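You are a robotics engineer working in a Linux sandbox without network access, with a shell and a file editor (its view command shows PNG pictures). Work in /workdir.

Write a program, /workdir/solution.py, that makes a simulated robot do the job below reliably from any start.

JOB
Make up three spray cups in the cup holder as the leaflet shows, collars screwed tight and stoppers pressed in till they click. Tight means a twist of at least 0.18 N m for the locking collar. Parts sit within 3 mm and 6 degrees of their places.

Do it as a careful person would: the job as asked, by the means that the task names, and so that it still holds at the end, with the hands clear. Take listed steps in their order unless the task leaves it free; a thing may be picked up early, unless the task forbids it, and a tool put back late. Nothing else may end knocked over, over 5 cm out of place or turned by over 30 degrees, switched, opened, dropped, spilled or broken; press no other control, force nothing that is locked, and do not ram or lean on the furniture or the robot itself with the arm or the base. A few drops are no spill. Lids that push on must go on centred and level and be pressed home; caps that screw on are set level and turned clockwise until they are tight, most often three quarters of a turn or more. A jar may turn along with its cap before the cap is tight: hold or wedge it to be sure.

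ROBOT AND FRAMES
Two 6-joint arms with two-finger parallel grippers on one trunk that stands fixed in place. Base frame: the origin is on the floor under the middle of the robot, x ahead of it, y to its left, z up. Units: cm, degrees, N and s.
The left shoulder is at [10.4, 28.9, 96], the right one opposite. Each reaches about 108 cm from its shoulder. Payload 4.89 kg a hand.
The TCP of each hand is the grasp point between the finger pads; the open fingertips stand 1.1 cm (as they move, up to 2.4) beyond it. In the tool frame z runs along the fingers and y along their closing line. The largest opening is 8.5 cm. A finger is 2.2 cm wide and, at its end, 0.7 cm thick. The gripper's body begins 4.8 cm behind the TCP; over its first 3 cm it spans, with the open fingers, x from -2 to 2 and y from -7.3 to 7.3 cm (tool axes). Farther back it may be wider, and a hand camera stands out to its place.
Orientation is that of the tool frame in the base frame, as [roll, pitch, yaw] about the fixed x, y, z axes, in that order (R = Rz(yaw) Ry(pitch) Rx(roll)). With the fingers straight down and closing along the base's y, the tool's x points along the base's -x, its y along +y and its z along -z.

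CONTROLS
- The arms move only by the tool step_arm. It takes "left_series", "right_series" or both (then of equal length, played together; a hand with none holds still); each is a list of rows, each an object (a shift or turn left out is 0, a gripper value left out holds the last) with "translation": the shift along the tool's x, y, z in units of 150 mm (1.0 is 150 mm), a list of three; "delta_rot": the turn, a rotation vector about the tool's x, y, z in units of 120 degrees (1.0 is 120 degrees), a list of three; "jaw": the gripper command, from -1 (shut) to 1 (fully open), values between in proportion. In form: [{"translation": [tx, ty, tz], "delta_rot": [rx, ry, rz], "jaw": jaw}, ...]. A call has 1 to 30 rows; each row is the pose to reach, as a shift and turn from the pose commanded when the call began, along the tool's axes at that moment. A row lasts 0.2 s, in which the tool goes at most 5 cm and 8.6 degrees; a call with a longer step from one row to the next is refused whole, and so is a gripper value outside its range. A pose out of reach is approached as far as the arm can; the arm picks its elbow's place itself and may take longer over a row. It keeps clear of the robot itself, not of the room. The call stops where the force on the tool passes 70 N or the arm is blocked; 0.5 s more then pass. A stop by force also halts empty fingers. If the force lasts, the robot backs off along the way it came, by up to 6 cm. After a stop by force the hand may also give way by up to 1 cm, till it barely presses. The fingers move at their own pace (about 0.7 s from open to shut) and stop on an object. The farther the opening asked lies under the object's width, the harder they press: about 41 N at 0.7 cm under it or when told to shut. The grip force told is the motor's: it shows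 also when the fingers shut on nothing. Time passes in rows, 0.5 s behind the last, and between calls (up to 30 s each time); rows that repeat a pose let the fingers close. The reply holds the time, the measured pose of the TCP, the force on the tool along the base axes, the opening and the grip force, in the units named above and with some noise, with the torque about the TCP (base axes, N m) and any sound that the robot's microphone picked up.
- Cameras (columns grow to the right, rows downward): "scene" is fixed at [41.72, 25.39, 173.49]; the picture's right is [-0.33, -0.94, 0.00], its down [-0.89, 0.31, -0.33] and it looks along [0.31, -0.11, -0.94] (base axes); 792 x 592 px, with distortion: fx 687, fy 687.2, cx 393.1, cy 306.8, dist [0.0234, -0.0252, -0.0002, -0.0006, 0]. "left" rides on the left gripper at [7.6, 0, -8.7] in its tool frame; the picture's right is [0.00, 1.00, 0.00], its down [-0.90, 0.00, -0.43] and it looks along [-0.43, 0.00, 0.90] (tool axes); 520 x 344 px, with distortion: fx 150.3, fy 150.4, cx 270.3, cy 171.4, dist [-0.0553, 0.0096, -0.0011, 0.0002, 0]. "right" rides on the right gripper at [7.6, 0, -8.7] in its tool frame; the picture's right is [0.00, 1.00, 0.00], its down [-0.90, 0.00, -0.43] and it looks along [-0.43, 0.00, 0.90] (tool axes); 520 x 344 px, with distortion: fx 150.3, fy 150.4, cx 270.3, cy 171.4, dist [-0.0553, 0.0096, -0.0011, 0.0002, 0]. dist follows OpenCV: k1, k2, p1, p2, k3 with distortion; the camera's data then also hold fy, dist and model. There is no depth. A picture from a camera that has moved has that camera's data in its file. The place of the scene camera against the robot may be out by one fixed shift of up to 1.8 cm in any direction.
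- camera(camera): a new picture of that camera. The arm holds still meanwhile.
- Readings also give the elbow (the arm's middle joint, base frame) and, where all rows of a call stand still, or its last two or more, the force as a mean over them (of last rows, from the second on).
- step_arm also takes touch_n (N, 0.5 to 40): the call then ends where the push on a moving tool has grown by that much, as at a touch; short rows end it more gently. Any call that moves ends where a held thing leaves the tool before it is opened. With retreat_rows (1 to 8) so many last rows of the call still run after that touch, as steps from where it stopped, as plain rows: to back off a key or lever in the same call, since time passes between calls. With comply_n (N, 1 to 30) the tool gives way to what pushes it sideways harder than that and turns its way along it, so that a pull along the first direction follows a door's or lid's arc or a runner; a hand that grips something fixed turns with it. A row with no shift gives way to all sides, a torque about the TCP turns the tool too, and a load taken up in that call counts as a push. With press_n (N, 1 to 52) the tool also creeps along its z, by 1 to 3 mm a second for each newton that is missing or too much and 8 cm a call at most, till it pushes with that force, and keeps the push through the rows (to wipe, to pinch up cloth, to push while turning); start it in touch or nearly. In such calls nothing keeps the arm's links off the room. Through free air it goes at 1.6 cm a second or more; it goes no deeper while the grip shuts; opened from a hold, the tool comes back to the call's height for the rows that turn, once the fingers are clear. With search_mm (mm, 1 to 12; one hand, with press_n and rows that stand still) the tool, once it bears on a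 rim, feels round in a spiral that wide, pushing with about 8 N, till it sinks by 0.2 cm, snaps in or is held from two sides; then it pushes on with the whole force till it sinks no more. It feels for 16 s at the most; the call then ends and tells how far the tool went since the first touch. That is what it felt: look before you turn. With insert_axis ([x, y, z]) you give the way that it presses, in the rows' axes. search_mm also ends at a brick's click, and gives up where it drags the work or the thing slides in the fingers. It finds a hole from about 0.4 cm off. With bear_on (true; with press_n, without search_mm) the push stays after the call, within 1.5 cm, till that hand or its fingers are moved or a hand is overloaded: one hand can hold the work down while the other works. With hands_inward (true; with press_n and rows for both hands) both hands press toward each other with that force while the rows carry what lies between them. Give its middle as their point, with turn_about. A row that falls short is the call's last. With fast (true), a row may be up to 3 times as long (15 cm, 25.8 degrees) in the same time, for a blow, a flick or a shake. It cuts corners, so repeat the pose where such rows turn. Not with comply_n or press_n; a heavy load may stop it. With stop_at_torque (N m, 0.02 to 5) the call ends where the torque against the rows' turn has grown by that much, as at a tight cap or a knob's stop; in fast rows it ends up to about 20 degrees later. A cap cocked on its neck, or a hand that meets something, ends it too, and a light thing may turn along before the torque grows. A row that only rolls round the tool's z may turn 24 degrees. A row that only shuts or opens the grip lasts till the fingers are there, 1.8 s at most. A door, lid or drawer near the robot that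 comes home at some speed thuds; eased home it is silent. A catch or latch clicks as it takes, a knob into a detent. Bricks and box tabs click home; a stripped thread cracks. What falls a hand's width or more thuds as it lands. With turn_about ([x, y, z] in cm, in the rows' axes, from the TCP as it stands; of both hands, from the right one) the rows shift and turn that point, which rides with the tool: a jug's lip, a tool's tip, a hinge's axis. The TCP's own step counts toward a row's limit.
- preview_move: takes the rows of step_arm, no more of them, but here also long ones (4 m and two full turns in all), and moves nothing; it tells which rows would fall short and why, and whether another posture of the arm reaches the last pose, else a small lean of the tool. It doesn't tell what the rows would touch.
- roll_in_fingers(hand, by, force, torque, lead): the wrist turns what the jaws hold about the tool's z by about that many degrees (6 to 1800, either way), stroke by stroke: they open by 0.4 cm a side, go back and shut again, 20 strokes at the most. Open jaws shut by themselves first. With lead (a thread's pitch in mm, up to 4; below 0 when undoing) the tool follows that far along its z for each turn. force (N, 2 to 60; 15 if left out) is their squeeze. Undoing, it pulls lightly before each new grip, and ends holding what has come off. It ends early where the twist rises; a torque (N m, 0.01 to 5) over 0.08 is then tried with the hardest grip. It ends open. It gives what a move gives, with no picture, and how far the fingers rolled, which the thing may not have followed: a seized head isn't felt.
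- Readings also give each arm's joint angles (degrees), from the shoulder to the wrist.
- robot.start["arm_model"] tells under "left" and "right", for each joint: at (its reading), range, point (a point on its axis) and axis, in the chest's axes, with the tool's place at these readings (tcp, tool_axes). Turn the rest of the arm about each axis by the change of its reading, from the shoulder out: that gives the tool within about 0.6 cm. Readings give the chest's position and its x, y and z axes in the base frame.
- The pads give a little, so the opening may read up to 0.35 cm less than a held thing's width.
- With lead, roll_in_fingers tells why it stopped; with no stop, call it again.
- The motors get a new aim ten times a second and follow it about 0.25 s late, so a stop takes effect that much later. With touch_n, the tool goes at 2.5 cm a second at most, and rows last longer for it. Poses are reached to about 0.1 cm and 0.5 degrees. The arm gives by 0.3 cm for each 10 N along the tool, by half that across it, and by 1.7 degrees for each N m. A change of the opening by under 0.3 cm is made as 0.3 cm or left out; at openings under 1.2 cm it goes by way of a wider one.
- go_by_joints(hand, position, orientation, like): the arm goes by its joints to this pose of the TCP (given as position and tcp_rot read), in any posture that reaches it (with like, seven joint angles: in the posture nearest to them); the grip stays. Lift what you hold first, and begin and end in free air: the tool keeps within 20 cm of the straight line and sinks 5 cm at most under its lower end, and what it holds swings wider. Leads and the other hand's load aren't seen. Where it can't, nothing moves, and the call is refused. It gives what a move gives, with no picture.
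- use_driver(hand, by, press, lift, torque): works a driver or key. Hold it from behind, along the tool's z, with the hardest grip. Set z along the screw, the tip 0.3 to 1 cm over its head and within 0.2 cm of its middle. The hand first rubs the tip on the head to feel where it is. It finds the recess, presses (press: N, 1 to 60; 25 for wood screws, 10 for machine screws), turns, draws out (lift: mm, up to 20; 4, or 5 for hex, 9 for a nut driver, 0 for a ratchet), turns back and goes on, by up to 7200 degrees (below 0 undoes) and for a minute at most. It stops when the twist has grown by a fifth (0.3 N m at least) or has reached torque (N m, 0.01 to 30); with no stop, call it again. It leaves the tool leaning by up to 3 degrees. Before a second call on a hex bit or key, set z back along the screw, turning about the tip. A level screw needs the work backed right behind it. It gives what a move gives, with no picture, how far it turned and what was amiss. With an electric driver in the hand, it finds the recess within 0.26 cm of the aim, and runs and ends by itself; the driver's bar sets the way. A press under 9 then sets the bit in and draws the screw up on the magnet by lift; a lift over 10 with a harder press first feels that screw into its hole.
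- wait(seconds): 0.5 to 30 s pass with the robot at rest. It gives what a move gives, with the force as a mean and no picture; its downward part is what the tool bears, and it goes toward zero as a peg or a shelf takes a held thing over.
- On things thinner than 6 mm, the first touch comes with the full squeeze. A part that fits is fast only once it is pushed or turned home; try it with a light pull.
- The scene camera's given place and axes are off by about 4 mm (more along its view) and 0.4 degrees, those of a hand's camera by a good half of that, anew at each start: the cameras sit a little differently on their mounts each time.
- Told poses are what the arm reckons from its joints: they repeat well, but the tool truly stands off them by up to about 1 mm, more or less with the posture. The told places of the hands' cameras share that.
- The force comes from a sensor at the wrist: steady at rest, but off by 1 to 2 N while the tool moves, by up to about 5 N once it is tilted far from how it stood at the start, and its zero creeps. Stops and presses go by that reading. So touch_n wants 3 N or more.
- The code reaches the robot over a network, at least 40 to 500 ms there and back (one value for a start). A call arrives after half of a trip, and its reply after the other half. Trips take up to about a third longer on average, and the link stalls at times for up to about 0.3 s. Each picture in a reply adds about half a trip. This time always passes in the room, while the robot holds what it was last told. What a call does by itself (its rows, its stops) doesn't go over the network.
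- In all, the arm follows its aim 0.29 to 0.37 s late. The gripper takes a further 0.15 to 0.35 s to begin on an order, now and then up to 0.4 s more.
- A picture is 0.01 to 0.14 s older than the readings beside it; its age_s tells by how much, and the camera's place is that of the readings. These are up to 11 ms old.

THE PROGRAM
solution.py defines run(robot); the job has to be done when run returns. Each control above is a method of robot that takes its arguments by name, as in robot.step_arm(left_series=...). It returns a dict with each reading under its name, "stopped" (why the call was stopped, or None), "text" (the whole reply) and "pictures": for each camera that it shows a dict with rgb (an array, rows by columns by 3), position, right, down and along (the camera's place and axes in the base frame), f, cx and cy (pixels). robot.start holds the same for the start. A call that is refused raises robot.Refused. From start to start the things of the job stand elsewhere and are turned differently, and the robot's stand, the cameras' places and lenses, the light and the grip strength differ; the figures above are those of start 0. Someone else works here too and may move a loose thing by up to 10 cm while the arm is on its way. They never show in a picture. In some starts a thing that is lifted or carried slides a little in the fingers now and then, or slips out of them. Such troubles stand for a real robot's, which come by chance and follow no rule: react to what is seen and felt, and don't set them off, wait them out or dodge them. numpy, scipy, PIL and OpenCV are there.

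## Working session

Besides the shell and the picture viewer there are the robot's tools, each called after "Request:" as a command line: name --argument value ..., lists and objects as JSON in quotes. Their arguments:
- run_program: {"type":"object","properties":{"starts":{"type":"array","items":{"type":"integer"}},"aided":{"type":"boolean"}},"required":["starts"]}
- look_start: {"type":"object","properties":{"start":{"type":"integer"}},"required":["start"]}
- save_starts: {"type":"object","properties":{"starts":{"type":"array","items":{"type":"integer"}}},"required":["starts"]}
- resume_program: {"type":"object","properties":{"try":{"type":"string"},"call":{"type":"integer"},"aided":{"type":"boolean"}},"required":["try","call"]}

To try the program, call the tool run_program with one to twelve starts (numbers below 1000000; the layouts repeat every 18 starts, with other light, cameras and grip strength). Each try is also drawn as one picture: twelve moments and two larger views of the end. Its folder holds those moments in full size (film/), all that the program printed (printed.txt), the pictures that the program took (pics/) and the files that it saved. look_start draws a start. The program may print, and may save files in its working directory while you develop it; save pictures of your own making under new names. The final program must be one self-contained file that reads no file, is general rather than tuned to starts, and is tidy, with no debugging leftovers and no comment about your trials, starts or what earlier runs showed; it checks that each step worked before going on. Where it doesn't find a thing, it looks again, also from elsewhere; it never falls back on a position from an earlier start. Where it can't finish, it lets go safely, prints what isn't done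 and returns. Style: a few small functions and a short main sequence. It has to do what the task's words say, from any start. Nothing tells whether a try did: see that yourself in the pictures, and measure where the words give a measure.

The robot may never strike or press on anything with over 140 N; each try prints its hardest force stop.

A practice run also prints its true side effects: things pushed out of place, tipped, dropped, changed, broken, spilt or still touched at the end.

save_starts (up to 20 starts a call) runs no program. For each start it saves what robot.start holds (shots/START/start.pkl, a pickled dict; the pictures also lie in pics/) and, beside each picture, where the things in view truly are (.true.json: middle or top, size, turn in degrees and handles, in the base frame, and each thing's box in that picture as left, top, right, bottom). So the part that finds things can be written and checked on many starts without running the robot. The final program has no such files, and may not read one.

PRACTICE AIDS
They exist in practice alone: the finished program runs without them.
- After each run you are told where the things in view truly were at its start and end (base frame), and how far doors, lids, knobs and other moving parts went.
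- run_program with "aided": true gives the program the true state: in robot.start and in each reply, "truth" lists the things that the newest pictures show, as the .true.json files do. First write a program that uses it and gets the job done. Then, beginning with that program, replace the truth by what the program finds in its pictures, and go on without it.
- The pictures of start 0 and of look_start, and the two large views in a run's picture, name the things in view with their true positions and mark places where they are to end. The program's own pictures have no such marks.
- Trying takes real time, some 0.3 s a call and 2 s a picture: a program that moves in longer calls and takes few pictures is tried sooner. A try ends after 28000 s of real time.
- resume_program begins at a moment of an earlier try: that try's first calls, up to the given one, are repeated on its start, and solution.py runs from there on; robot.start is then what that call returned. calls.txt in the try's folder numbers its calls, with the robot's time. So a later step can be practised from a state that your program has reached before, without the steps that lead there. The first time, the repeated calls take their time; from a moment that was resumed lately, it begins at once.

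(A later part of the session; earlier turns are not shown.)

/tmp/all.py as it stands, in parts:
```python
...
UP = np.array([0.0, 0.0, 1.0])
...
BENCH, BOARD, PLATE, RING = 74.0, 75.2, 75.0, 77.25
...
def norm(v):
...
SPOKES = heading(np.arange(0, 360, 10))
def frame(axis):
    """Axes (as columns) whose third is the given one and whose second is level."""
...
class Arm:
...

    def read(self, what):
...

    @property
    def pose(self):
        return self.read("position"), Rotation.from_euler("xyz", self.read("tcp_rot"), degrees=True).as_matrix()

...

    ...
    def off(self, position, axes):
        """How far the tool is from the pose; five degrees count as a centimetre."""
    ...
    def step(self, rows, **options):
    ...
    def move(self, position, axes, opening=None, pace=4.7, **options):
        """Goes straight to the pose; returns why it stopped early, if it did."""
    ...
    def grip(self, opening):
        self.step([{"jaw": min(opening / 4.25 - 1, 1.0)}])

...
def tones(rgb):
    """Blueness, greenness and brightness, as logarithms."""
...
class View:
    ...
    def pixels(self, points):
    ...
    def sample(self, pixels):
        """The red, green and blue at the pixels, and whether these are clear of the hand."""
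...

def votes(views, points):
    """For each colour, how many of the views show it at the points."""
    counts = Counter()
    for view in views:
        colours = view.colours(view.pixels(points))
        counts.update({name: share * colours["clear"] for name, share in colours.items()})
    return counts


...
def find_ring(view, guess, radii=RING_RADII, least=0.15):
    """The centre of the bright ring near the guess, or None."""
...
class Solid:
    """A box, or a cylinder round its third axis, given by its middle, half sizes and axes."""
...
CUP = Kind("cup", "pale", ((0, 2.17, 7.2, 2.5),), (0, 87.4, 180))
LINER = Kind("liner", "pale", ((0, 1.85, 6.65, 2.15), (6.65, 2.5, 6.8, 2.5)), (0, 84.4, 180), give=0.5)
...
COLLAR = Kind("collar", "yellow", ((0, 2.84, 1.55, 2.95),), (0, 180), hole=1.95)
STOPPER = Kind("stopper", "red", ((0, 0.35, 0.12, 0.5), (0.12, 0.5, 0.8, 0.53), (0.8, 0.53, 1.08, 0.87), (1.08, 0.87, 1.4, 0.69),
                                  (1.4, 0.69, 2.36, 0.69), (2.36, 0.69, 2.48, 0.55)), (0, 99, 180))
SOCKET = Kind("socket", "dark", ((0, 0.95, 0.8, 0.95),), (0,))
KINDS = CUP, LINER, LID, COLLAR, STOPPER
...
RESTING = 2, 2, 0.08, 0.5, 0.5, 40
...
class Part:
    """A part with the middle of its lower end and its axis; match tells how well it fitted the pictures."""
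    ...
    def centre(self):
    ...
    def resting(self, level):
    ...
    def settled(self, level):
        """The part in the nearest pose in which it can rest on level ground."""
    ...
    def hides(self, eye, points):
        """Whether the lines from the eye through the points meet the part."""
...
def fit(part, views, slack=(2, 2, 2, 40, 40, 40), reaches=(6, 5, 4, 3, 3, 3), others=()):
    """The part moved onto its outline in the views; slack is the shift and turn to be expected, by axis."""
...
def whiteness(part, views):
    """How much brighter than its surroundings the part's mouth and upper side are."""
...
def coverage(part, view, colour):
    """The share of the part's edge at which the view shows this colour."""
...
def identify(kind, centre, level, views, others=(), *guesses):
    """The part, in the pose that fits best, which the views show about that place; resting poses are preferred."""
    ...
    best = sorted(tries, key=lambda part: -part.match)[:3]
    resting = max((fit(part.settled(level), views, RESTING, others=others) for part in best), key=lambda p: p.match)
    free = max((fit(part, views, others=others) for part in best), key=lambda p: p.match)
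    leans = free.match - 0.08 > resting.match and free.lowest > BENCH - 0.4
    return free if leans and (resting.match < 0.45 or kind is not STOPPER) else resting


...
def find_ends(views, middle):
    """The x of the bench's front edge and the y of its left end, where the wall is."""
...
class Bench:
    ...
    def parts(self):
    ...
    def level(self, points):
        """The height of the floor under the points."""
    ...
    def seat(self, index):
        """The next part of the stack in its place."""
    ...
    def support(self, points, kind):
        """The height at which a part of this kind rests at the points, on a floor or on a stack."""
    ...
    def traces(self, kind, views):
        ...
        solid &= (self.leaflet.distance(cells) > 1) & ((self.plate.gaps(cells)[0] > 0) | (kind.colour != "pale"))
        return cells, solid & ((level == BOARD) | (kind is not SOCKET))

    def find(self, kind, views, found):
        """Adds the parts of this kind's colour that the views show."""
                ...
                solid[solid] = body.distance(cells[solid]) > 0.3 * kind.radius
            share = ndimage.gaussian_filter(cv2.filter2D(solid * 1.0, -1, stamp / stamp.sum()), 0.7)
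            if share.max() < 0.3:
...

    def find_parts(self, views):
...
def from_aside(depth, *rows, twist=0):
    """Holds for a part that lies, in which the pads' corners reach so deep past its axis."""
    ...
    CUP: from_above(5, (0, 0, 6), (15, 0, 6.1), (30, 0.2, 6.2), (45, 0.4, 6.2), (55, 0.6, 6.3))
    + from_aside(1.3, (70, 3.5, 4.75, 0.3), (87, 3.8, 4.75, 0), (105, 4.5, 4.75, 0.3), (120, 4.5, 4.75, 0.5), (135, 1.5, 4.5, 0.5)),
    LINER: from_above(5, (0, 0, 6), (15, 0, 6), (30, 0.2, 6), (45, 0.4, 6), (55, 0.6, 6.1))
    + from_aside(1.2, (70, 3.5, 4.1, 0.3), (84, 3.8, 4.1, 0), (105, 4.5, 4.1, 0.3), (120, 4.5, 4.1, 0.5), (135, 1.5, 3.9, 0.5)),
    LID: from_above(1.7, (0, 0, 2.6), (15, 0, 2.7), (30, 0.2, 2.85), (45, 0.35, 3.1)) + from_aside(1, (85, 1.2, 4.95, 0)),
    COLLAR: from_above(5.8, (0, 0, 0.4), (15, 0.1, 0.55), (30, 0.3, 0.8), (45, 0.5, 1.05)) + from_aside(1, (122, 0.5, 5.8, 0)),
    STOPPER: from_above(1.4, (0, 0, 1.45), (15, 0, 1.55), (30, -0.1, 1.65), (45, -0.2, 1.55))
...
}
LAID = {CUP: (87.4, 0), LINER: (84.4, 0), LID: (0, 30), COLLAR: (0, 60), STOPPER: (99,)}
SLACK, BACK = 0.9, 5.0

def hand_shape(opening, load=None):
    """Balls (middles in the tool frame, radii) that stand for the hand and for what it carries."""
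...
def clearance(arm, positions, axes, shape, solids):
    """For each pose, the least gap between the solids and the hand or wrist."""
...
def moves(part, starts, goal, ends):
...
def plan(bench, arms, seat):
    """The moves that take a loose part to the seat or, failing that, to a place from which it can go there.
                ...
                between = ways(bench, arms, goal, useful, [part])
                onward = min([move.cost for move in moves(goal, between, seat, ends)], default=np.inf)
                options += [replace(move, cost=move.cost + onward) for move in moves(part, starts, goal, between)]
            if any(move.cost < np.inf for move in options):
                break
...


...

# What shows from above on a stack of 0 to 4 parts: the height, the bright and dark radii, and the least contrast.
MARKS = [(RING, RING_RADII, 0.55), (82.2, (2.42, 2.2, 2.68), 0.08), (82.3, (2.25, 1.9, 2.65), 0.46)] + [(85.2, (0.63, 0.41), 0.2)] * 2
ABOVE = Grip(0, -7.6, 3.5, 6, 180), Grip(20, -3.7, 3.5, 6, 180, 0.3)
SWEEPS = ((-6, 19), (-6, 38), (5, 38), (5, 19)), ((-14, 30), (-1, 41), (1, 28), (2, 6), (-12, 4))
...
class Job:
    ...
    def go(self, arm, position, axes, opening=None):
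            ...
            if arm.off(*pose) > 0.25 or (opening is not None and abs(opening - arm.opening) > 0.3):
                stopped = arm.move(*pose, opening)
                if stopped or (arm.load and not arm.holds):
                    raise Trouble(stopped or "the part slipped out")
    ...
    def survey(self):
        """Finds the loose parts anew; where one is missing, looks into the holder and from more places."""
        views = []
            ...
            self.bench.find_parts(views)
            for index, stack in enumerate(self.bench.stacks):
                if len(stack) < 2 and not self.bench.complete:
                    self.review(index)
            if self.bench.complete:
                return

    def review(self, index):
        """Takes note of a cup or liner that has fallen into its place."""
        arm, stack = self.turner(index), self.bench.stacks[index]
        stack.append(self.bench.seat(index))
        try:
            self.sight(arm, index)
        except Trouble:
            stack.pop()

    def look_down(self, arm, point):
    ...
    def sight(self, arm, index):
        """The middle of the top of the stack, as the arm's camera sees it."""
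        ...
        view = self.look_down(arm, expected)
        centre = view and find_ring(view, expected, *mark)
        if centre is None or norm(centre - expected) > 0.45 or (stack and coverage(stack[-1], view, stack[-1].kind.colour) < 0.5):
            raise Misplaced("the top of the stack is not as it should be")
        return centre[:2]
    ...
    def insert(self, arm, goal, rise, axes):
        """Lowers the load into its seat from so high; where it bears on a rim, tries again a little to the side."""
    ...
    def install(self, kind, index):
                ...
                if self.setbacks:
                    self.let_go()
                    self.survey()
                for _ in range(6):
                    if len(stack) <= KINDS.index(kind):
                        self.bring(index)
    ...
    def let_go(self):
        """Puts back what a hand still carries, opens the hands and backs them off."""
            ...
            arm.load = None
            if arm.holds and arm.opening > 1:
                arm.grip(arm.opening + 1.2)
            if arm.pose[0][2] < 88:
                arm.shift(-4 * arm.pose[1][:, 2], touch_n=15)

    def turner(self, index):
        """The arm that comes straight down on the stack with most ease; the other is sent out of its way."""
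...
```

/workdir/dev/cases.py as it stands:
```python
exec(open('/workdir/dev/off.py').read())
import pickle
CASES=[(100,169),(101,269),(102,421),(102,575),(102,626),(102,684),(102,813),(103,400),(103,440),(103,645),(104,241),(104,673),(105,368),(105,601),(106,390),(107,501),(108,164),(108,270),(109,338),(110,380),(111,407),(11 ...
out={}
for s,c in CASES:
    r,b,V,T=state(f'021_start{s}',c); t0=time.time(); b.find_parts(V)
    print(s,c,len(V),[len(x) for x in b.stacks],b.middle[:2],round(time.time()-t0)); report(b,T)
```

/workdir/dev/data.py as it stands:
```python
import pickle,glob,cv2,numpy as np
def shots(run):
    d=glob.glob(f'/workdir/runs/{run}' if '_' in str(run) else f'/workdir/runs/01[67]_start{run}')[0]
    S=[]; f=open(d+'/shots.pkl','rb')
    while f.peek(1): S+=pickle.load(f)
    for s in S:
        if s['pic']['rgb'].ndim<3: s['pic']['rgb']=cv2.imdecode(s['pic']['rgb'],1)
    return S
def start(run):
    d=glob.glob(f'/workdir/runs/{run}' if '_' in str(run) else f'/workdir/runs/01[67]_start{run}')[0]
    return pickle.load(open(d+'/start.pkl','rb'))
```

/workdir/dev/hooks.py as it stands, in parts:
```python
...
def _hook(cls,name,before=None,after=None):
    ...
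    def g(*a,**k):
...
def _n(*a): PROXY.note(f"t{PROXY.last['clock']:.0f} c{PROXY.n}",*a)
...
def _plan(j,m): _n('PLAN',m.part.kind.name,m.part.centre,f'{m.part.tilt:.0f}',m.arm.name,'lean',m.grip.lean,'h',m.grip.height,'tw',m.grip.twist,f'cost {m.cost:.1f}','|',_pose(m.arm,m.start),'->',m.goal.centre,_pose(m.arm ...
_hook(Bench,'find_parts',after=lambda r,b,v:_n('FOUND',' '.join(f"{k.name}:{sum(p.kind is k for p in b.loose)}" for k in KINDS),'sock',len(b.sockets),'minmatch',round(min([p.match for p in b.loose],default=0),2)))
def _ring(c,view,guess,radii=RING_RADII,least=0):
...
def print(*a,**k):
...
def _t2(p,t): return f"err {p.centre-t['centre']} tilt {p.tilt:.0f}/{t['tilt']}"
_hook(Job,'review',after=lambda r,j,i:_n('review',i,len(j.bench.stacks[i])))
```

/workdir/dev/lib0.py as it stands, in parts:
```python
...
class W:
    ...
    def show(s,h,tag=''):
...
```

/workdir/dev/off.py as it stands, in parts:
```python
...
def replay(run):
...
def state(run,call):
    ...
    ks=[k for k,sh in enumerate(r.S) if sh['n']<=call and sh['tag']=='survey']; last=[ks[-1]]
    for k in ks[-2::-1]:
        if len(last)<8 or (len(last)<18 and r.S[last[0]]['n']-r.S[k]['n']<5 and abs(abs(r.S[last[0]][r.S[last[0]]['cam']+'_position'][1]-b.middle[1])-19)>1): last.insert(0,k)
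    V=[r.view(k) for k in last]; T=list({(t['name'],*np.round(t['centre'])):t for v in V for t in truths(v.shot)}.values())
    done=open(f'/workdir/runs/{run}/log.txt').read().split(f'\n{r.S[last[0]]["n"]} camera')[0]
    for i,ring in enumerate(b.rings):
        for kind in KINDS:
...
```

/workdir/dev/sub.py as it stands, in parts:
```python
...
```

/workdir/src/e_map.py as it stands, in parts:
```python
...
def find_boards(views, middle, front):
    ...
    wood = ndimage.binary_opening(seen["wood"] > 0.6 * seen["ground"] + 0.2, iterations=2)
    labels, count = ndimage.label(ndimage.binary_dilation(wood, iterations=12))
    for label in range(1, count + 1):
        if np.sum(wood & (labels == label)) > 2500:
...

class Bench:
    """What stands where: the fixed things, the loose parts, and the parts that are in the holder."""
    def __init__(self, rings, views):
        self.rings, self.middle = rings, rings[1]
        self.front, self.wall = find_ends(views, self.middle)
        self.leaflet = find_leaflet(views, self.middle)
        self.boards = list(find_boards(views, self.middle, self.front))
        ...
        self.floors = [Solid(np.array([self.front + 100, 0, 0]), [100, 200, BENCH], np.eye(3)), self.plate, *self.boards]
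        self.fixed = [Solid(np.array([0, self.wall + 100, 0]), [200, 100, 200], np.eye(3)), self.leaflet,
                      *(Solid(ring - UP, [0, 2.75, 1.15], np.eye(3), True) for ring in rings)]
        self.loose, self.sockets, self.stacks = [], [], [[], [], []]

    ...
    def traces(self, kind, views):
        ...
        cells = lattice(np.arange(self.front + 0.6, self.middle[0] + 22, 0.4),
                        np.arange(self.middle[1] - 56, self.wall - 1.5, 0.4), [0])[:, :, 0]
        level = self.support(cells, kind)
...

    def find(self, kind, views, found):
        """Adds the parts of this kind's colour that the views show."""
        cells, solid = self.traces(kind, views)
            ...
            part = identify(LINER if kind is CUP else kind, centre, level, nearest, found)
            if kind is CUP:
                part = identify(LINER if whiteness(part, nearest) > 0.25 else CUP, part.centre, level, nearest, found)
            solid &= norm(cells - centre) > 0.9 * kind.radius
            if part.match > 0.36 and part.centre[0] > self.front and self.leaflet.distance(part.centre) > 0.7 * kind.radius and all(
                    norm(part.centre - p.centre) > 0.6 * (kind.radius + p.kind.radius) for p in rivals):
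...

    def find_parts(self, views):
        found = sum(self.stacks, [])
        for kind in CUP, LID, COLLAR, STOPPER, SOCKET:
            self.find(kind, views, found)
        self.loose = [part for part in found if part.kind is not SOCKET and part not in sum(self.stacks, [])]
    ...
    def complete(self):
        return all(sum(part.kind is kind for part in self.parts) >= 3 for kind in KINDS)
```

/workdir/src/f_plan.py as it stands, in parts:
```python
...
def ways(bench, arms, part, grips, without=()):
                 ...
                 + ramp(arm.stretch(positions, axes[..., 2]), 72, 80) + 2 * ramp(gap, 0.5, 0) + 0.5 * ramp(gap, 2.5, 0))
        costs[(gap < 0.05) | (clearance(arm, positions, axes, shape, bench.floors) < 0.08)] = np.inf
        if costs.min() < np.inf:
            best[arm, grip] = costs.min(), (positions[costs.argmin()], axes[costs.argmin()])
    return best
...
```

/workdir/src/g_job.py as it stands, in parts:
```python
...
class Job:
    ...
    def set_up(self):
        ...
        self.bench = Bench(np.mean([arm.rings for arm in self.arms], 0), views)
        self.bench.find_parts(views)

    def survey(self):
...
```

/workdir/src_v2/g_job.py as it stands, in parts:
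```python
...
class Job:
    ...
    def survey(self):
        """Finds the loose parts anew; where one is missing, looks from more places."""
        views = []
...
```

View /workdir/pics/a.png

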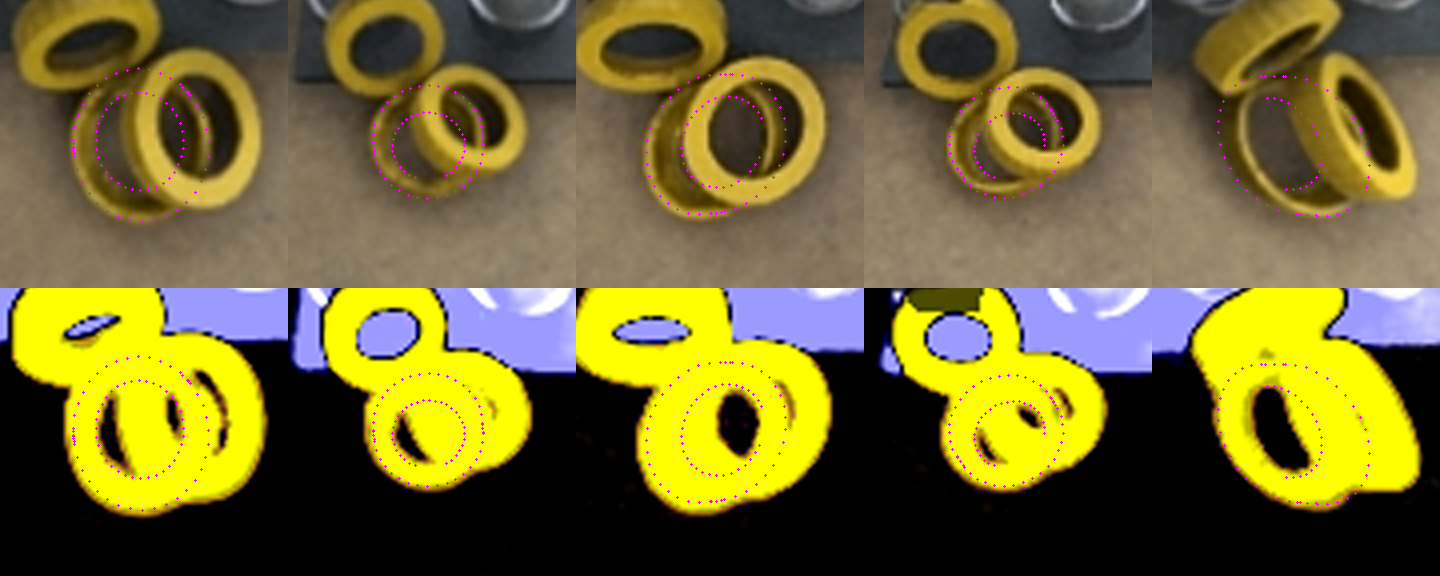

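```bash
cd /workdir && python - <<'E'
exec(open('/workdir/dev/sub.py').read())
# ghosts
sub(C,'''def votes(views, points):
    """For each colour, how many of the views show it at the points."""
    counts = Counter()
    for view in views:
        colours = view.colours(view.pixels(points))
        counts.update({name: share * colours["clear"] for name, share in colours.items()})
''','''def votes(views, points, screens=()):
    """For each colour, how many of the views show it at the points, other than on the screening parts."""
    counts = Counter()
    for view in views:
        colours = view.colours(view.pixels(points))
        clear = colours["clear"] * ~np.any([part.hides(view.position, points) for part in screens], 0)
        counts.update({name: share * clear for name, share in colours.items()})
''')
sub(M,'''        return cells, solid & ((level == BOARD) | (kind is not SOCKET))
''','''        alike = [part for stack in self.stacks for part in stack if part.kind.colour == kind.colour]
        solid[solid] = votes(views, cells[solid], alike)[kind.colour] > 1.2
        return cells, solid & ((level == BOARD) | (kind is not SOCKET))
''')
sub(M,'''    @property
    def complete(self):''','''    def adopt(self):
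        """Counts the loose parts that have fallen into their places as put there."""
        for part, (index, stack) in itertools.product(self.loose, enumerate(self.stacks)):
            if len(stack) == KINDS.index(part.kind) and norm(part.centre - self.seat(index).centre) < 0.7:
                stack.append(self.seat(index))
                self.loose.remove(part)

    @property
    def complete(self):''')
E
cat > /tmp/v.py <<'E'
exec(open('/workdir/dev/off.py').read())
for s,c in (102,421),(108,270),(111,407),(107,501),(104,673):
    r,b,V,T=state(f'021_start{s}',c)
    for t in T:
        if t['name']=='spout stopper' and t['tilt']<5:
            cen=np.array(t['centre']); N=sorted(V,key=lambda v:norm(v.position-cen)+50*~v.clear(v.pixels(cen)))[:5]
            print(s,cen,[round(fit(Part(STOPPER,cen-ax*1.24,ax).resting(b.support(cen,STOPPER)),N,RESTING).match,2) for ax in(UP,-UP)])
E
python /tmp/v.py; python dev/cases.py
```

```text
102 [ 88.3 -15.7  76.4] [np.float64(0.6), np.float64(0.57)]
102 [ 88.3 -24.5  76.4] [np.float64(0.49), np.float64(0.52)]
108 [ 88.3 -19.5  76.4] [np.float64(0.56), np.float64(0.58)]
108 [ 88.3 -28.3  76.4] [np.float64(0.57), np.float64(0.52)]
111 [ 73.3 -15.7  76.4] [np.float64(0.6), np.float64(0.6)]
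111 [ 73.3 -24.5  76.4] [np.float64(0.52), np.float64(0.56)]
107 [ 88.2 -16.   76.4] [np.float64(0.47), np.float64(0.48)]
107 [ 88.  -24.8  76.4] [np.float64(0.4), np.float64(0.36)]
104 [77.8 -1.1 85.7] [np.float64(0.42), np.float64(0.41)]
104 [78.1  7.8 85.6] [np.float64(0.37), np.float64(0.37)]
100 169 10 [1, 1, 0] [77.95 -0.99] 9
    MISSED outer cup [ 8.8 11.7 76.3] 87
101 269 8 [2, 2, 1] [72.93 -1.07] 15
    low liner [-7.  10.  76.8] 94 0.45 | cup liner [-0.  -0.1  0.1] 94
102 421 8 [2, 3, 3] [82.95  4.01] 6
    BAD stopper [  5.4 -28.6  76.5] 180 0.51 | spout stopper [ 0.1 -0.1  0.1] 0
102 575 11 [3, 3, 3] [82.95  4.01] 6
    low collar [-8.7  4.1 74.9] 180 0.4 | locking collar [0.1 0.  0.1] 180
    MISSED locking collar [-7.3  2.6 76. ] 26
102 626 11 [3, 3, 3] [82.95  4.01] 6
    low collar [-8.1  4.9 74.9] 180 0.39 | locking collar [0.  0.  0.1] 180
    MISSED locking collar [-7.7  3.3 76.1] 28
102 684 11 [3, 3, 3] [82.95  4.01] 6
    MISSED locking collar [-8.1  4.9 74.8] 180
102 813 11 [3, 3, 3] [82.95  4.01] 6
    MISSED locking collar [-8.1  4.9 74.8] 180
103 400 8 [2, 2, 3] [67.9  -1.03] 5
103 440 8 [2, 3, 3] [67.9  -1.03] 4
103 645 8 [3, 3, 4] [67.9  -1.03] 5
104 241 8 [2, 2, 1] [77.92 -0.98] 7
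    low liner [ 0.4 16.5 77.3] 85 0.4 | cup liner [-0.1 -0.2  0.1] 83
104 673 8 [4, 4, 5] [77.92 -0.98] 5
    BAD stopper [-0.  -0.1 86.1] 180 0.42 | spout stopper [0.1 0.1 0.4] 0
105 368 8 [2, 3, 3] [72.86 -1.01] 6
105 601 8 [3, 3, 4] [72.86 -1.01] 5
106 390 10 [2, 2, 1] [77.91  3.89] 5
    MISSED cup liner [ 1.1  8.8 83.9] 35
107 501 8 [3, 4, 4] [82.95  3.96] 5
    BAD collar [ 0.1 -8.7 82.6] 180 0.61 | locking collar [0.2 0.  0.1] 0
    FALSE collar [ 1.9 -5.9 75.8] 180 0.36
    low stopper [  5.  -28.8  76.5] 0 0.4 | spout stopper [-0.1 -0.1  0.1] 0
108 164 10 [1, 0, 0] [82.88  9.01] 9
    MISSED outer cup [-2.3  1.2 81. ] 0
108 270 8 [1, 0, 0] [82.88  9.01] 8
    BAD stopper [  5.4 -28.5  76.5] 180 0.58 | spout stopper [0.  0.  0.1] 0
109 338 8 [2, 2, 1] [72.9  9. ] 6
110 380 8 [3, 3, 3] [67.93  3.93] 5
111 407 8 [3, 3, 3] [67.86  3.96] 7
    BAD stopper [  5.4 -28.5  76.6] 180 0.56 | spout stopper [-0.1 -0.1  0.2] 0
    BAD stopper [  5.4 -19.7  76.7] 180 0.61 | spout stopper [-0.1 -0.   0.3] 0
111 479 8 [3, 3, 3] [67.86  3.96] 7
    BAD stopper [  5.4 -19.7  76.7] 180 0.61 | spout stopper [-0.1 -0.   0.3] 0
    BAD stopper [  5.4 -28.5  76.6] 180 0.59 | spout stopper [-0.1 -0.   0.2] 0
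```

```bash
cd /workdir && python - <<'E'
exec(open('/workdir/dev/sub.py').read())
sub(M,'''        alike = [part for stack in self.stacks for part in stack if part.kind.colour == kind.colour]
        solid[solid] = votes(views, cells[solid], alike)[kind.colour] > 1.2
''','')
s=open(M).read(); i=s.index('    def adopt(self):'); j=s.index('    @property\n    def complete'); open(M,'w').write(s[:i]+s[j:])
sub(M,'''            share = ndimage.gaussian_filter(''','''            solid[solid] = votes(views, cells[solid], [p for p in rivals if p.foot[2] > RING])[kind.colour] > 1.2
            share = ndimage.gaussian_filter(''')
sub(D,'''    resting = max((fit(part.settled(level), views, RESTING, others=others) for part in best), key=lambda p: p.match)
''','''    resting = max((fit(part.settled(level), views, RESTING, others=others) for part in best),
                  key=lambda p: p.match - 0.1 * (kind is STOPPER and p.tilt > 150))
''')
sub(B,'''        self.step([{"jaw": min(opening / 4.25 - 1, 1.0)}])''','''        self.step([{"jaw": min(opening / 4.25 - 1, 1.0)}] * 4)''')
sub(J,'''+ [(85.2, (0.63, 0.41), 0.2)] * 2''','''\n         *[(85.2, (0.63, 0.41), 0.2)] * 2, (86.9,)]''')
sub(J,'''(82.3, (2.25, 1.9, 2.65), 0.46)] \n''','''(82.3, (2.25, 1.9, 2.65), 0.46),\n''')
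sub(J,'# What shows from above on a stack of 0 to 4 parts: the height, the bright and dark radii, and the least contrast.','# What shows from above on a stack of 0 to 5 parts: the height, the bright and dark radii, and the least contrast.')
sub(J,'''        centre = view and find_ring(view, expected, *mark)
        if centre is None or norm(centre - expected) > 0.45 or (stack and coverage(stack[-1], view, stack[-1].kind.colour) < 0.5):
''','''        centre = view and (find_ring(view, expected, *mark) if mark else expected)
        if centre is None or norm(centre - expected) > 0.45 or (stack and coverage(stack[-1], view, stack[-1].kind.colour) < 0.7):
''')
sub(J,'''            for index, stack in enumerate(self.bench.stacks):
                if len(stack) < 2 and not self.bench.complete:
                    self.review(index)
''','')
sub(J,'where one is missing, looks into the holder and from more places','where one is missing, looks from more places')
sub(J,'''    def review(self, index):
        """Takes note of a cup or liner that has fallen into its place."""
        arm, stack = self.turner(index), self.bench.stacks[index]
        stack.append(self.bench.seat(index))
        try:
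            self.sight(arm, index)
        except Trouble:
            stack.pop()
''','''    def review(self, kind):
        """Takes note of parts, up to this kind, that have fallen into their places."""
        for index, stack in enumerate(self.bench.stacks):
            if len(stack) <= KINDS.index(kind):
                arm = self.turner(index)
                stack.append(self.bench.seat(index))
                try:
                    self.sight(arm, index)
                except Trouble:
                    stack.pop()
''')
sub(J,'''                    self.let_go()
                    self.survey()
''','''                    self.let_go()
                    self.review(kind)
                    self.survey()
''')
sub(J,'''                stopped = arm.move(*pose, opening)
''','''                sinks = pose[0][2] < min(arm.pose[0][2] - 1, 90)
                stopped = arm.move(*pose, opening, **({"touch_n": 15} if sinks else {}))
''')
sub(J,'''            if arm.holds and arm.opening > 1:
                arm.grip(arm.opening + 1.2)
            if arm.pose[0][2] < 88:
''','''            if arm.opening < 7:
                arm.grip(arm.opening + 1.2)
            if arm.pose[0][2] < 88:
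''')
sub(P,'COLLAR: (0, 60), STOPPER','COLLAR: (0, 65, 180), STOPPER')
sub(P,'''(45, 0.5, 1.05)) + from_aside(1, (122, 0.5, 5.8, 0)),''','''(45, 0.5, 1.05), (180, 0, 1.15))
    + from_aside(1, (122, 0.5, 5.8, 0)),''')
sub(P,'''(135, 1.5, 4.5, 0.5)),''','''(135, 1.5, 4.5, 0.5))
    + from_aside(-0.5, (90, 3.6, 7.2, 4), twist=90),''')
sub(P,'''(135, 1.5, 3.9, 0.5)),''','''(135, 1.5, 3.9, 0.5))
    + from_aside(-0.3, (90, 3.4, 7.2, 4), twist=90),''')
sub(P,'''                onward = min([move.cost for move in moves(goal, between, seat, ends)], default=np.inf)
''','''                onward = min([move.cost for move in moves(goal, between, seat, ends)],
                             default=UNSURE if norm(goal.centre - part.centre) > 4 else np.inf)
''')
sub(P,'if any(move.cost < np.inf for move in options):','if any(move.cost < UNSURE for move in options):')
sub(P,'SLACK, BACK = 0.9, 5.0','SLACK, BACK, UNSURE = 0.9, 5.0, 30')
sub('/workdir/dev/hooks.py',"_hook(Job,'review',after=lambda r,j,i:_n('review',i,len(j.bench.stacks[i])))","_hook(Job,'review',before=lambda j,k:setattr(PROXY,'was',[len(s) for s in j.bench.stacks]),after=lambda r,j,k:PROXY.was!=[len(s) for s in j.bench.stacks] and _n('ADOPTED',PROXY.was,[len(s) for s in j.bench.stacks]))")
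E
cat > /tmp/v.py <<'E'
exec(open('/workdir/dev/off.py').read())
for s,c,i in (103,645,0),(105,601,0),(109,338,2),(102,421,0),(108,270,1),(104,241,2),(100,232,2):
    r,b,V,T=state(f'021_start{s}',c); b.find_parts(V); report(b,T)
    if s in(103,105): b.loose=[p for p in b.loose if p.tilt>90 or p.kind is not COLLAR]
    if s==108: b.loose=[p for p in b.loose if p.tilt>50 or p.kind is not CUP]; b.stacks[1].append(b.seat(1)); i=2
    if s==100: b.loose=[p if p.tilt<50 or p.centre[0]<85 else identify(CUP,p.centre,74,p.views) for p in b.loose]
    t0=time.time()
    try:
        m=min(plan(b,list(r.arms.values()),b.seat(i)),key=lambda m:m.cost); print(s,m.part.kind.name,m.part.centre,round(m.part.tilt),m.arm.name,m.grip,'->',m.goal.centre,round(m.goal.tilt),round(m.cost,1),round(time.time()-t0))
        if s==104:
            P=m.start[0]-BACK*m.start[1][:,2]
            for d in (0,BACK): print([clearance(m.arm,(m.start[0]-d*m.start[1][:,2])[None],m.start[1][None],hand_shape(7.5),[f]) for f in b.fixed[:2]])
    except Trouble as e: print(s,e,round(time.time()-t0))
E
python /tmp/v.py
```

```text
103 collar [58.22 -6.57 74.96] 180 left Grip(lean=122, past=np.float64(0.4170888093434747), height=0.5, width=5.8, twist=0, cost=0) -> [53.4  -3.03 76.9 ] 65 6.0 1
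105 collar [66.12 -5.51 75.43] 167 right Grip(lean=180, past=0, height=1.15, width=5.8, twist=0, cost=6.0) -> [ 68.36 -29.01  75.97] 180 42.5 4
109 liner [89.96 31.37 76.19] 84 left Grip(lean=90, past=np.float64(-0.30000000000000004), height=3.4, width=7.2, twist=90, cost=4) -> [62.4  17.   76.17] 84 13.6 1
102 lid [ 80.64 -10.21  76.67] 15 right Grip(lean=15, past=0, height=2.7, width=1.7, twist=0, cost=0.5) -> [82.94 -4.8  83.4 ] 0 1.9 0
108 cup [69.51  3.59 76.35] 87 left Grip(lean=30, past=0.2, height=6.2, width=5, twist=180, cost=1.0) -> [82.89 17.81 78.6 ] 0 3.7 0
    low liner [ 0.4 16.5 77.3] 85 0.4 | cup liner [-0.1 -0.2  0.1] 83
104 liner [78.32 15.54 77.27] 85 left Grip(lean=30, past=0.2, height=6, width=5, twist=0, cost=1.0) -> [77.93  7.82 78.9 ] 0 4.0 0
[array([1.71]), array([6.23])]
[array([-1.73]), array([7.59])]
    BAD stopper [  5.5 -42.   75.7] 132 0.65 | spout stopper [-0.1  0.1  0.5] 180
    MISSED outer cup [ 8.8 11.7 76.3] 87
100 no way to bring a cup to the holder 0
```

```bash
cd /workdir && python - <<'E'
exec(open('/workdir/dev/sub.py').read())
sub(D,'''    resting = max((fit(part.settled(level), views, RESTING, others=others) for part in best),
                  key=lambda p: p.match - 0.1 * (kind is STOPPER and p.tilt > 150))
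''','''    resting = max((fit(part.settled(level), views, RESTING, others=others) for part in best), key=lambda p: p.match)
''')
sub(M,'''        self.front, self.wall = find_ends(views, self.middle)
''','''        self.front, self.left = find_ends(views, self.middle)
        self.wall = Solid(np.array([0, self.left + 100, 0]), [200, 100, 200], np.eye(3))
''')
sub(M,'''        self.fixed = [Solid(np.array([0, self.wall + 100, 0]), [200, 100, 200], np.eye(3)), self.leaflet,
                      *(Solid(ring - UP, [0, 2.75, 1.15], np.eye(3), True) for ring in rings)]
''','''        self.fixed = [self.wall, self.leaflet, *(Solid(ring - UP, [0, 2.75, 1.15], np.eye(3), True) for ring in rings)]
''')
sub(M,'self.wall - 1.5','self.left - 1.5')
sub(P,'''        costs[(gap < 0.05) | (clearance(arm, positions, axes, shape, bench.floors) < 0.08)] = np.inf
''','''        costs[(gap < 0.05) | (clearance(arm, positions, axes, shape, bench.floors) < 0.08)
              | (clearance(arm, positions - BACK * axes[..., 2], axes, shape, [bench.wall]) < 1)] = np.inf
''')
sub(M,'''            if kind is CUP:
                part = identify(LINER if whiteness(part, nearest) > 0.25 else CUP, part.centre, level, nearest, found)
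''','''            if kind is CUP:
                white = count(found, LINER) < 3 and (count(found, CUP) >= 3 or whiteness(part, nearest) > 0.25)
                part = identify(LINER if white else CUP, part.centre, level, nearest, found)
''')
sub(M,'''            if part.match > 0.36 and part.centre[0]''','''            least = 0.28 if thorough and count(found, part.kind) < 3 else 0.36
            if part.match > least and part.centre[0]''')
sub(M,'def find(self, kind, views, found):','def find(self, kind, views, found, thorough):')
sub(M,'''"""Adds the parts of this kind's colour that the views show."""''','''"""Adds the parts of this kind's colour that the views show; a thorough search settles for a poorer fit."""''')
sub(M,'def find_parts(self, views):','def find_parts(self, views, thorough=False):')
sub(M,'self.find(kind, views, found)','self.find(kind, views, found, thorough)')
sub(M,'all(sum(part.kind is kind for part in self.parts) >= 3 for kind in KINDS)','all(count(self.parts, kind) >= 3 for kind in KINDS)')
sub(M,'''class Bench:''','''def count(parts, kind):
    return sum(part.kind is kind for part in parts)


class Bench:''')
sub(M,'''    labels, count = ndimage.label(ndimage.binary_dilation(wood, iterations=12))
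    for label in range(1, count + 1):''','''    labels, last = ndimage.label(ndimage.binary_dilation(wood, iterations=12))
    for label in range(1, last + 1):''')
sub(J,'''            self.bench.find_parts(views)
            if self''','''            self.bench.find_parts(views, thorough=offsets is SWEEPS[-1])
            if self''')
sub('/workdir/dev/hooks.py',"after=lambda r,b,v:_n('FOUND'","after=lambda r,b,v,**k:_n('FOUND'")
sub('/workdir/dev/det.py',"b.wall-","b.left-")
sub('/workdir/dev/off.py','''    for k in ks[-2::-1]:
        if len(last)<8 or (len(last)<18 and r.S[last[0]]['n']-r.S[k]['n']<5 and abs(abs(r.S[last[0]][r.S[last[0]]['cam']+'_position'][1]-b.middle[1])-19)>1): last.insert(0,k)
''','''    for k in ks[-2::-1]:
        sh=r.S[last[0]]
        if sh['cam']=='left' and norm(np.subtract(sh['left_position'],b.middle)[:2]-[-6,19])<1: break
        last.insert(0,k)
''')
sub('/workdir/dev/cases.py','b.find_parts(V)','b.find_parts(V,len(V)>8)')
E
python dev/cases.py 2>&1 | grep -v "BAD stopper.*| spout stopper .* 0$" | awk '/^[0-9]/{h=$0;next}{if(h)print h;h="";print}'
```

```text
100 169 18 [1, 1, 0] [77.95 -0.99] 10
    BAD liner [ 8.5 11.7 76.2] 84 0.35 | outer cup [-0.2  0.1 -0.1] 87
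    BAD cup [-10.7  14.   77.5] 1 0.48 | cup liner [-0.1 -0.   0.1] 0
    MISSED cup liner [-10.5  14.1  77.4] 0
    MISSED outer cup [ 8.8 11.7 76.3] 87
101 269 8 [2, 2, 1] [72.93 -1.07] 17
    low liner [-7.  10.  76.8] 94 0.45 | cup liner [-0.  -0.1  0.1] 94
102 575 18 [3, 3, 3] [82.95  4.01] 6
    BAD collar [-8.7  4.1 74.7] 0 0.41 | locking collar [ 0.1  0.  -0.1] 180
    MISSED locking collar [-7.3  2.6 76. ] 26
102 626 18 [3, 3, 3] [82.95  4.01] 6
    low collar [-8.1  4.9 74.9] 180 0.32 | locking collar [ 0.1 -0.   0.1] 180
    MISSED locking collar [-7.7  3.3 76.1] 28
102 684 18 [3, 3, 3] [82.95  4.01] 6
    low collar [-8.1  5.  74.9] 180 0.33 | locking collar [0.  0.1 0.1] 180
    MISSED locking collar [-7.5  2.8 75.9] 25
102 813 18 [3, 3, 3] [82.95  4.01] 6
    low collar [-8.1  5.  74.9] 180 0.33 | locking collar [0.  0.1 0.1] 180
    MISSED locking collar [-7.5  2.8 75.9] 25
104 241 8 [2, 2, 1] [77.92 -0.98] 7
    low liner [ 0.4 16.5 77.3] 85 0.4 | cup liner [-0.1 -0.2  0.1] 83
106 390 18 [2, 2, 1] [77.91  3.89] 6
    MISSED cup liner [ 1.1  8.8 83.9] 35
107 501 8 [3, 4, 4] [82.95  3.96] 5
    BAD collar [ 0.1 -8.7 82.6] 180 0.61 | locking collar [0.2 0.  0.1] 0
    low stopper [  5.  -28.8  76.5] 0 0.4 | spout stopper [-0.1 -0.1  0.1] 0
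108 164 18 [1, 0, 0] [82.88  9.01] 10
    MISSED outer cup [-2.3  1.2 81. ] 0
```

```bash
cd /workdir && python - <<'E'
exec(open('/workdir/dev/sub.py').read())
sub(M,'''                white = count(found, LINER) < 3 and (count(found, CUP) >= 3 or whiteness(part, nearest) > 0.25)
                part = identify(LINER if white else CUP, part.centre, level, nearest, found)
''','''                part = identify(LINER if whiteness(part, nearest) > 0.25 else CUP, part.centre, level, nearest, found)
''')
E
cat > /tmp/v.py <<'E'
exec(open('/workdir/dev/off.py').read())
def feat(part,views):
    rim = part.foot + (2.2 * SPOKES + part.kind.height * UP) @ frame(part.axis).T
    side = part.centre + np.outer(np.linspace(-2.5, 2.5, 36), part.axis) + 2 * UP
    if part.tilt<45: side=part.centre+np.outer(np.linspace(-2.5, 2.5, 36), part.axis)
    B=[]
    for v in views:
        rgb,cl=v.sample(v.pixels(side)); t=tones(rgb)-v.bench_tone
        if (cl>.9).sum()>18: B.append(np.median(t[cl>.9],0))
    return np.median(B,0)
import re
for s in (100,101,102,103,104,105,106,108,109,110,111):
    L=open(f'/workdir/runs/021_start{s}/log.txt').read(); seen=set()
    for c in [int(x) for x in re.findall(r'c(\d+) FOUND',L)][1:5]:
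        r,b,V,T=state(f'021_start{s}',c)
        for t in T:
            cen=np.array(t['centre'])
            if NAMES[t['name']] in(CUP,LINER) and 60<t['tilt']<120 and tuple(cen.round()) not in seen:
                seen.add(tuple(cen.round()))
                N=sorted(V,key=lambda v:norm(v.position-cen)+50*~v.clear(v.pixels(cen)))[:5]
                p=identify(LINER,cen,b.level(cen),N); q=identify(CUP,cen,b.level(cen),N)
                print(s,t['name'],(cen-b.middle)[:2].round(),'white',round(whiteness(p,N),2),feat(p,N),'match L/C',round(p.match,2),round(q.match,2))
E
python /tmp/v.py | sort -k2,3
```

```text
101 cup liner [ 9. 21.] white 0.64 [ 0.31 -0.02  0.6 ] match L/C 0.48 0.46
101 cup liner [-7. 10.] white 0.4 [ 0.32 -0.02  0.62] match L/C 0.38 0.31
102 cup liner [10. 27.] white 0.67 [ 0.27 -0.03  0.43] match L/C 0.51 0.56
103 cup liner [-14.  12.] white 0.49 [ 0.28 -0.04  0.74] match L/C 0.55 0.45
103 cup liner [-3. 16.] white 0.6 [ 0.29 -0.04  0.77] match L/C 0.55 0.5
103 cup liner [-8.  2.] white 0.56 [ 0.27 -0.04  0.84] match L/C 0.53 0.46
104 cup liner [ 0. 17.] white 0.66 [ 0.32 -0.04  0.62] match L/C 0.36 0.33
106 cup liner [-9. -7.] white 0.57 [ 0.3  -0.03  0.52] match L/C 0.47 0.44
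106 cup liner [-9. 11.] white 0.59 [ 0.31 -0.03  0.69] match L/C 0.47 0.39
109 cup liner [ 8. 25.] white 0.7 [ 0.29 -0.03  0.54] match L/C 0.65 0.55
109 cup liner [17. 22.] white 0.46 [ 0.24 -0.02  0.21] match L/C 0.41 0.33
100 outer cup [ 9. 12.] white 0.57 [ 0.41 -0.03  0.48] match L/C 0.33 0.39
102 outer cup [-12.  -1.] white 0.03 [ 0.46 -0.02 -0.01] match L/C 0.58 0.73
102 outer cup [-13.  45.] white -0.01 [ 0.4  -0.02 -0.27] match L/C 0.54 0.79
102 outer cup [-8.  5.] white -0.0 [ 0.48 -0.02 -0.05] match L/C 0.6 0.67
108 outer cup [ 5. -5.] white 0.06 [ 0.42 -0.03 -0.11] match L/C 0.32 0.37
109 outer cup [ -8. -10.] white -0.03 [ 0.48 -0.02  0.07] match L/C 0.46 0.65
109 outer cup [-10.  -5.] white -0.08 [ 0.48 -0.02 -0.05] match L/C 0.43 0.6
109 outer cup [-15.   5.] white -0.11 [ 0.51 -0.03  0.21] match L/C 0.37 0.52
109 outer cup [-18.  35.] white -0.09 [ 0.48 -0.02 -0.07] match L/C 0.45 0.63
110 outer cup [-12.  -5.] white -0.04 [ 0.44 -0.02  0.01] match L/C 0.52 0.68
110 outer cup [-15.  38.] white -0.02 [ 0.47 -0.02  0.07] match L/C 0.65 0.74
111 outer cup [-12.   1.] white 0.06 [ 0.44 -0.03  0.41] match L/C 0.53 0.57
111 outer cup [-14.  40.] white 0.02 [ 0.46 -0.03  0.09] match L/C 0.6 0.71
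```

```bash
cd /workdir && cat > /tmp/c.py <<'E'
exec(open('/workdir/dev/off.py').read())
import re,pickle
out=[]
def collect(tag,V,T,level,seen):
    for t in T:
        cen=np.array(t['centre'])
        if NAMES[t['name']] in(CUP,LINER) and tuple(cen.round()) not in seen and (t['tilt']>45 or abs(cen[2]-78.6)>.15 or abs(cen[1])>20 or True):
            seen.add(tuple(cen.round()))
            if t['tilt']<45 and len(seen)>6: continue
            N=sorted(V,key=lambda v:norm(v.position-cen)+50*~v.clear(v.pixels(cen)))[:5]
            p=identify(LINER,cen,level(cen),N)
            if norm(p.centre-cen)>1: continue
            rim = p.foot + (2.2 * SPOKES + 6.8 * UP) @ frame(p.axis).T
            side = p.centre + np.outer(np.linspace(-2.5, 2.5, 36), p.axis) + 2 * UP
            helix= p.centre+(1.6*SPOKES[np.arange(36)*7%36]+np.outer(np.linspace(-2,2,36),UP))@frame(p.axis).T
            F=[]
            for v in N:
                ar=v.colours(v.pixels(p.centre+7*SPOKES)); g=ar['clear']*ar['ground']>.7
                f={'g':np.median((ar['bright']+.35*ar['wood'])[g]) if g.sum()>5 else np.nan}
                for k,pts in dict(rim=rim,side=side,helix=helix).items():
                    rgb,cl=v.sample(v.pixels(pts)); f[k]=(tones(rgb)-v.bench_tone)[cl>.9]
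                F.append(f)
            out.append((tag,t['name'],p.tilt,F))
for run in sorted(glob.glob('/workdir/runs/02[01]_*')):
    run=run.split('/')[-1]; seen=set()
    r=replay(run); A=[r.view(k) for k in range(18) if k not in (1,2,3,4,10,11,12,13)]; b=Bench(r.arms['left'].rings,A)
    collect(run,A,list({tuple(t['centre']):t for v in A for t in truths(v.shot)}.values()),b.level,seen)
    L=open(f'/workdir/runs/{run}/log.txt').read()
    for c in [int(x) for x in re.findall(r'c(\d+) FOUND',L)][1:5]:
        r,b,V,T=state(run,c); collect(run+f'_{c}',V,[t for t in T if t['tilt']>45],b.level,seen)
pickle.dump(out,open('/workdir/dev/white.pkl','wb'))
E
python /tmp/c.py; cat > /tmp/w.py <<'E'
import pickle,numpy as np
np.set_printoptions(precision=2,suppress=True,linewidth=200)
O=pickle.load(open('/workdir/dev/white.pkl','rb'))
def ev(name,fn,lying):
    R={}
    for tag,n,tilt,F in O:
        if (tilt>45)==lying:
            v=[fn(f) for f in F if len(f['helix'])>18 and len(f['rim'])>18 and len(f['side'])>18 and f['g']==f['g']]
            R.setdefault(n,[]).append(np.median(v))
    c,l=np.sort(R['outer cup']),np.sort(R['cup liner']); print(name,'lying' if lying else 'upright',len(c),len(l),'cup',c[[0,len(c)//2,-3,-2,-1]],'liner',l[[0,1,2,len(l)//2,-1]])
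P=np.percentile
for ly in True,False:
    k='side' if ly else 'rim'
    ev('now  ',lambda f:P(f[k][:,2],40)-f['g'],ly)
    ev('helix',lambda f:P(f['helix'][:,2],50)-f['g'],ly)
    ev('blue ',lambda f:-P(f['helix'][:,0],50),ly)
    ev('blue8',lambda f:-P(f['helix'][:,0],75),ly)
    for w in 2,3,4: ev(f'mix{w} ',lambda f:P(f[k][:,2],40)-f['g']-w*(P(f['helix'][:,0],75)-.3),ly)
    for w in 2,3: ev(f'hmix{w}',lambda f:P(f['helix'][:,2],50)-f['g']-w*(P(f['helix'][:,0],75)-.3),ly)
E
python /tmp/w.py
```

```text
now   lying 22 20 cup [-0.11  0.02  0.07  0.17  0.57] liner [0.4  0.46 0.49 0.62 0.7 ]
helix lying 22 20 cup [-0.16  0.01  0.05  0.07  0.41] liner [0.4  0.43 0.45 0.56 0.69]
blue  lying 22 20 cup [-0.53 -0.47 -0.44 -0.44 -0.43] liner [-0.31 -0.31 -0.31 -0.3  -0.25]
blue8 lying 22 20 cup [-0.54 -0.49 -0.45 -0.45 -0.45] liner [-0.32 -0.32 -0.32 -0.3  -0.25]
mix2  lying 22 20 cup [-0.59 -0.33 -0.26 -0.25  0.13] liner [0.37 0.49 0.55 0.61 0.75]
mix3  lying 22 20 cup [-0.83 -0.52 -0.42 -0.4  -0.09] liner [0.36 0.47 0.55 0.61 0.78]
mix4  lying 22 20 cup [-1.08 -0.71 -0.57 -0.54 -0.32] liner [0.34 0.46 0.54 0.61 0.81]
hmix2 lying 22 20 cup [-0.65 -0.36 -0.28 -0.28 -0.02] liner [0.37 0.48 0.5  0.58 0.71]
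hmix3 lying 22 20 cup [-0.89 -0.55 -0.44 -0.43 -0.25] liner [0.35 0.46 0.49 0.58 0.74]
now   upright 61 59 cup [-0.32 -0.14  0.02  0.02  0.13] liner [0.33 0.36 0.42 0.54 0.74]
helix upright 61 59 cup [-0.36 -0.17  0.01  0.01  0.11] liner [-0.29 -0.28 -0.21  0.05  0.46]
blue  upright 61 59 cup [-0.39 -0.27 -0.22 -0.2  -0.19] liner [-0.31 -0.29 -0.29 -0.27 -0.21]
blue8 upright 61 59 cup [-0.41 -0.31 -0.26 -0.26 -0.24] liner [-0.31 -0.31 -0.3  -0.29 -0.25]
mix2  upright 61 59 cup [-0.36 -0.17 -0.05 -0.01  0.02] liner [0.34 0.45 0.46 0.56 0.8 ]
mix3  upright 61 59 cup [-0.4  -0.18 -0.    0.01  0.05] liner [0.37 0.45 0.46 0.58 0.82]
mix4  upright 61 59 cup [-0.53 -0.2   0.04  0.06  0.07] liner [0.4  0.44 0.45 0.58 0.84]
hmix2 upright 61 59 cup [-0.41 -0.18 -0.06 -0.02  0.02] liner [-0.35 -0.3  -0.23  0.09  0.52]
hmix3 upright 61 59 cup [-0.45 -0.2  -0.04 -0.02  0.05] liner [-0.34 -0.28 -0.2   0.13  0.57]
```

```bash
cd /workdir && cat >> /tmp/w.py <<'E'
print()
for ly in True,False:
    k='side' if ly else 'rim'
    for w in 2,3,4: ev(f'same{w}',lambda f:P(f[k][:,2]-w*(f[k][:,0]-.3),40)-f['g'],ly)
    for w in 3,4: ev(f'clip{w}',lambda f:P(f[k][:,2]-w*np.maximum(f[k][:,0]-.3,0),40)-f['g'],ly)
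    for w in 3,4: ev(f'clip{w} 30',lambda f:P(f[k][:,2]-w*np.maximum(f[k][:,0]-.3,0),30)-f['g'],ly)
E
python /tmp/w.py | tail -14
```

```text
same2 lying 22 20 cup [-0.58 -0.3  -0.22 -0.08  0.36] liner [0.37 0.48 0.55 0.62 0.76]
same3 lying 22 20 cup [-0.79 -0.48 -0.35 -0.22  0.25] liner [0.36 0.46 0.55 0.62 0.79]
same4 lying 22 20 cup [-1.01 -0.66 -0.48 -0.44  0.14] liner [0.34 0.46 0.54 0.6  0.81]
clip3 lying 22 20 cup [-0.79 -0.48 -0.35 -0.22  0.25] liner [0.36 0.46 0.46 0.59 0.7 ]
clip4 lying 22 20 cup [-1.01 -0.66 -0.48 -0.44  0.14] liner [0.34 0.46 0.46 0.58 0.7 ]
clip3 30 lying 22 20 cup [-0.8  -0.5  -0.36 -0.29  0.18] liner [0.36 0.43 0.46 0.58 0.7 ]
clip4 30 lying 22 20 cup [-1.01 -0.67 -0.49 -0.48  0.06] liner [0.34 0.43 0.45 0.56 0.7 ]
same2 upright 61 59 cup [-0.21 -0.1   0.04  0.04  0.08] liner [0.37 0.41 0.45 0.55 0.79]
same3 upright 61 59 cup [-0.21 -0.1   0.1   0.1   0.13] liner [0.39 0.4  0.42 0.55 0.82]
same4 upright 61 59 cup [-0.3  -0.09  0.13  0.15  0.21] liner [0.39 0.4  0.41 0.56 0.85]
clip3 upright 61 59 cup [-0.32 -0.19 -0.07 -0.04 -0.02] liner [0.33 0.36 0.4  0.52 0.72]
clip4 upright 61 59 cup [-0.32 -0.2  -0.07 -0.05 -0.04] liner [0.33 0.36 0.38 0.51 0.71]
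clip3 30 upright 61 59 cup [-0.35 -0.22 -0.09 -0.06 -0.03] liner [0.32 0.36 0.38 0.5  0.7 ]
clip4 30 upright 61 59 cup [-0.35 -0.24 -0.09 -0.06 -0.06] liner [0.32 0.36 0.36 0.5  0.7 ]
```

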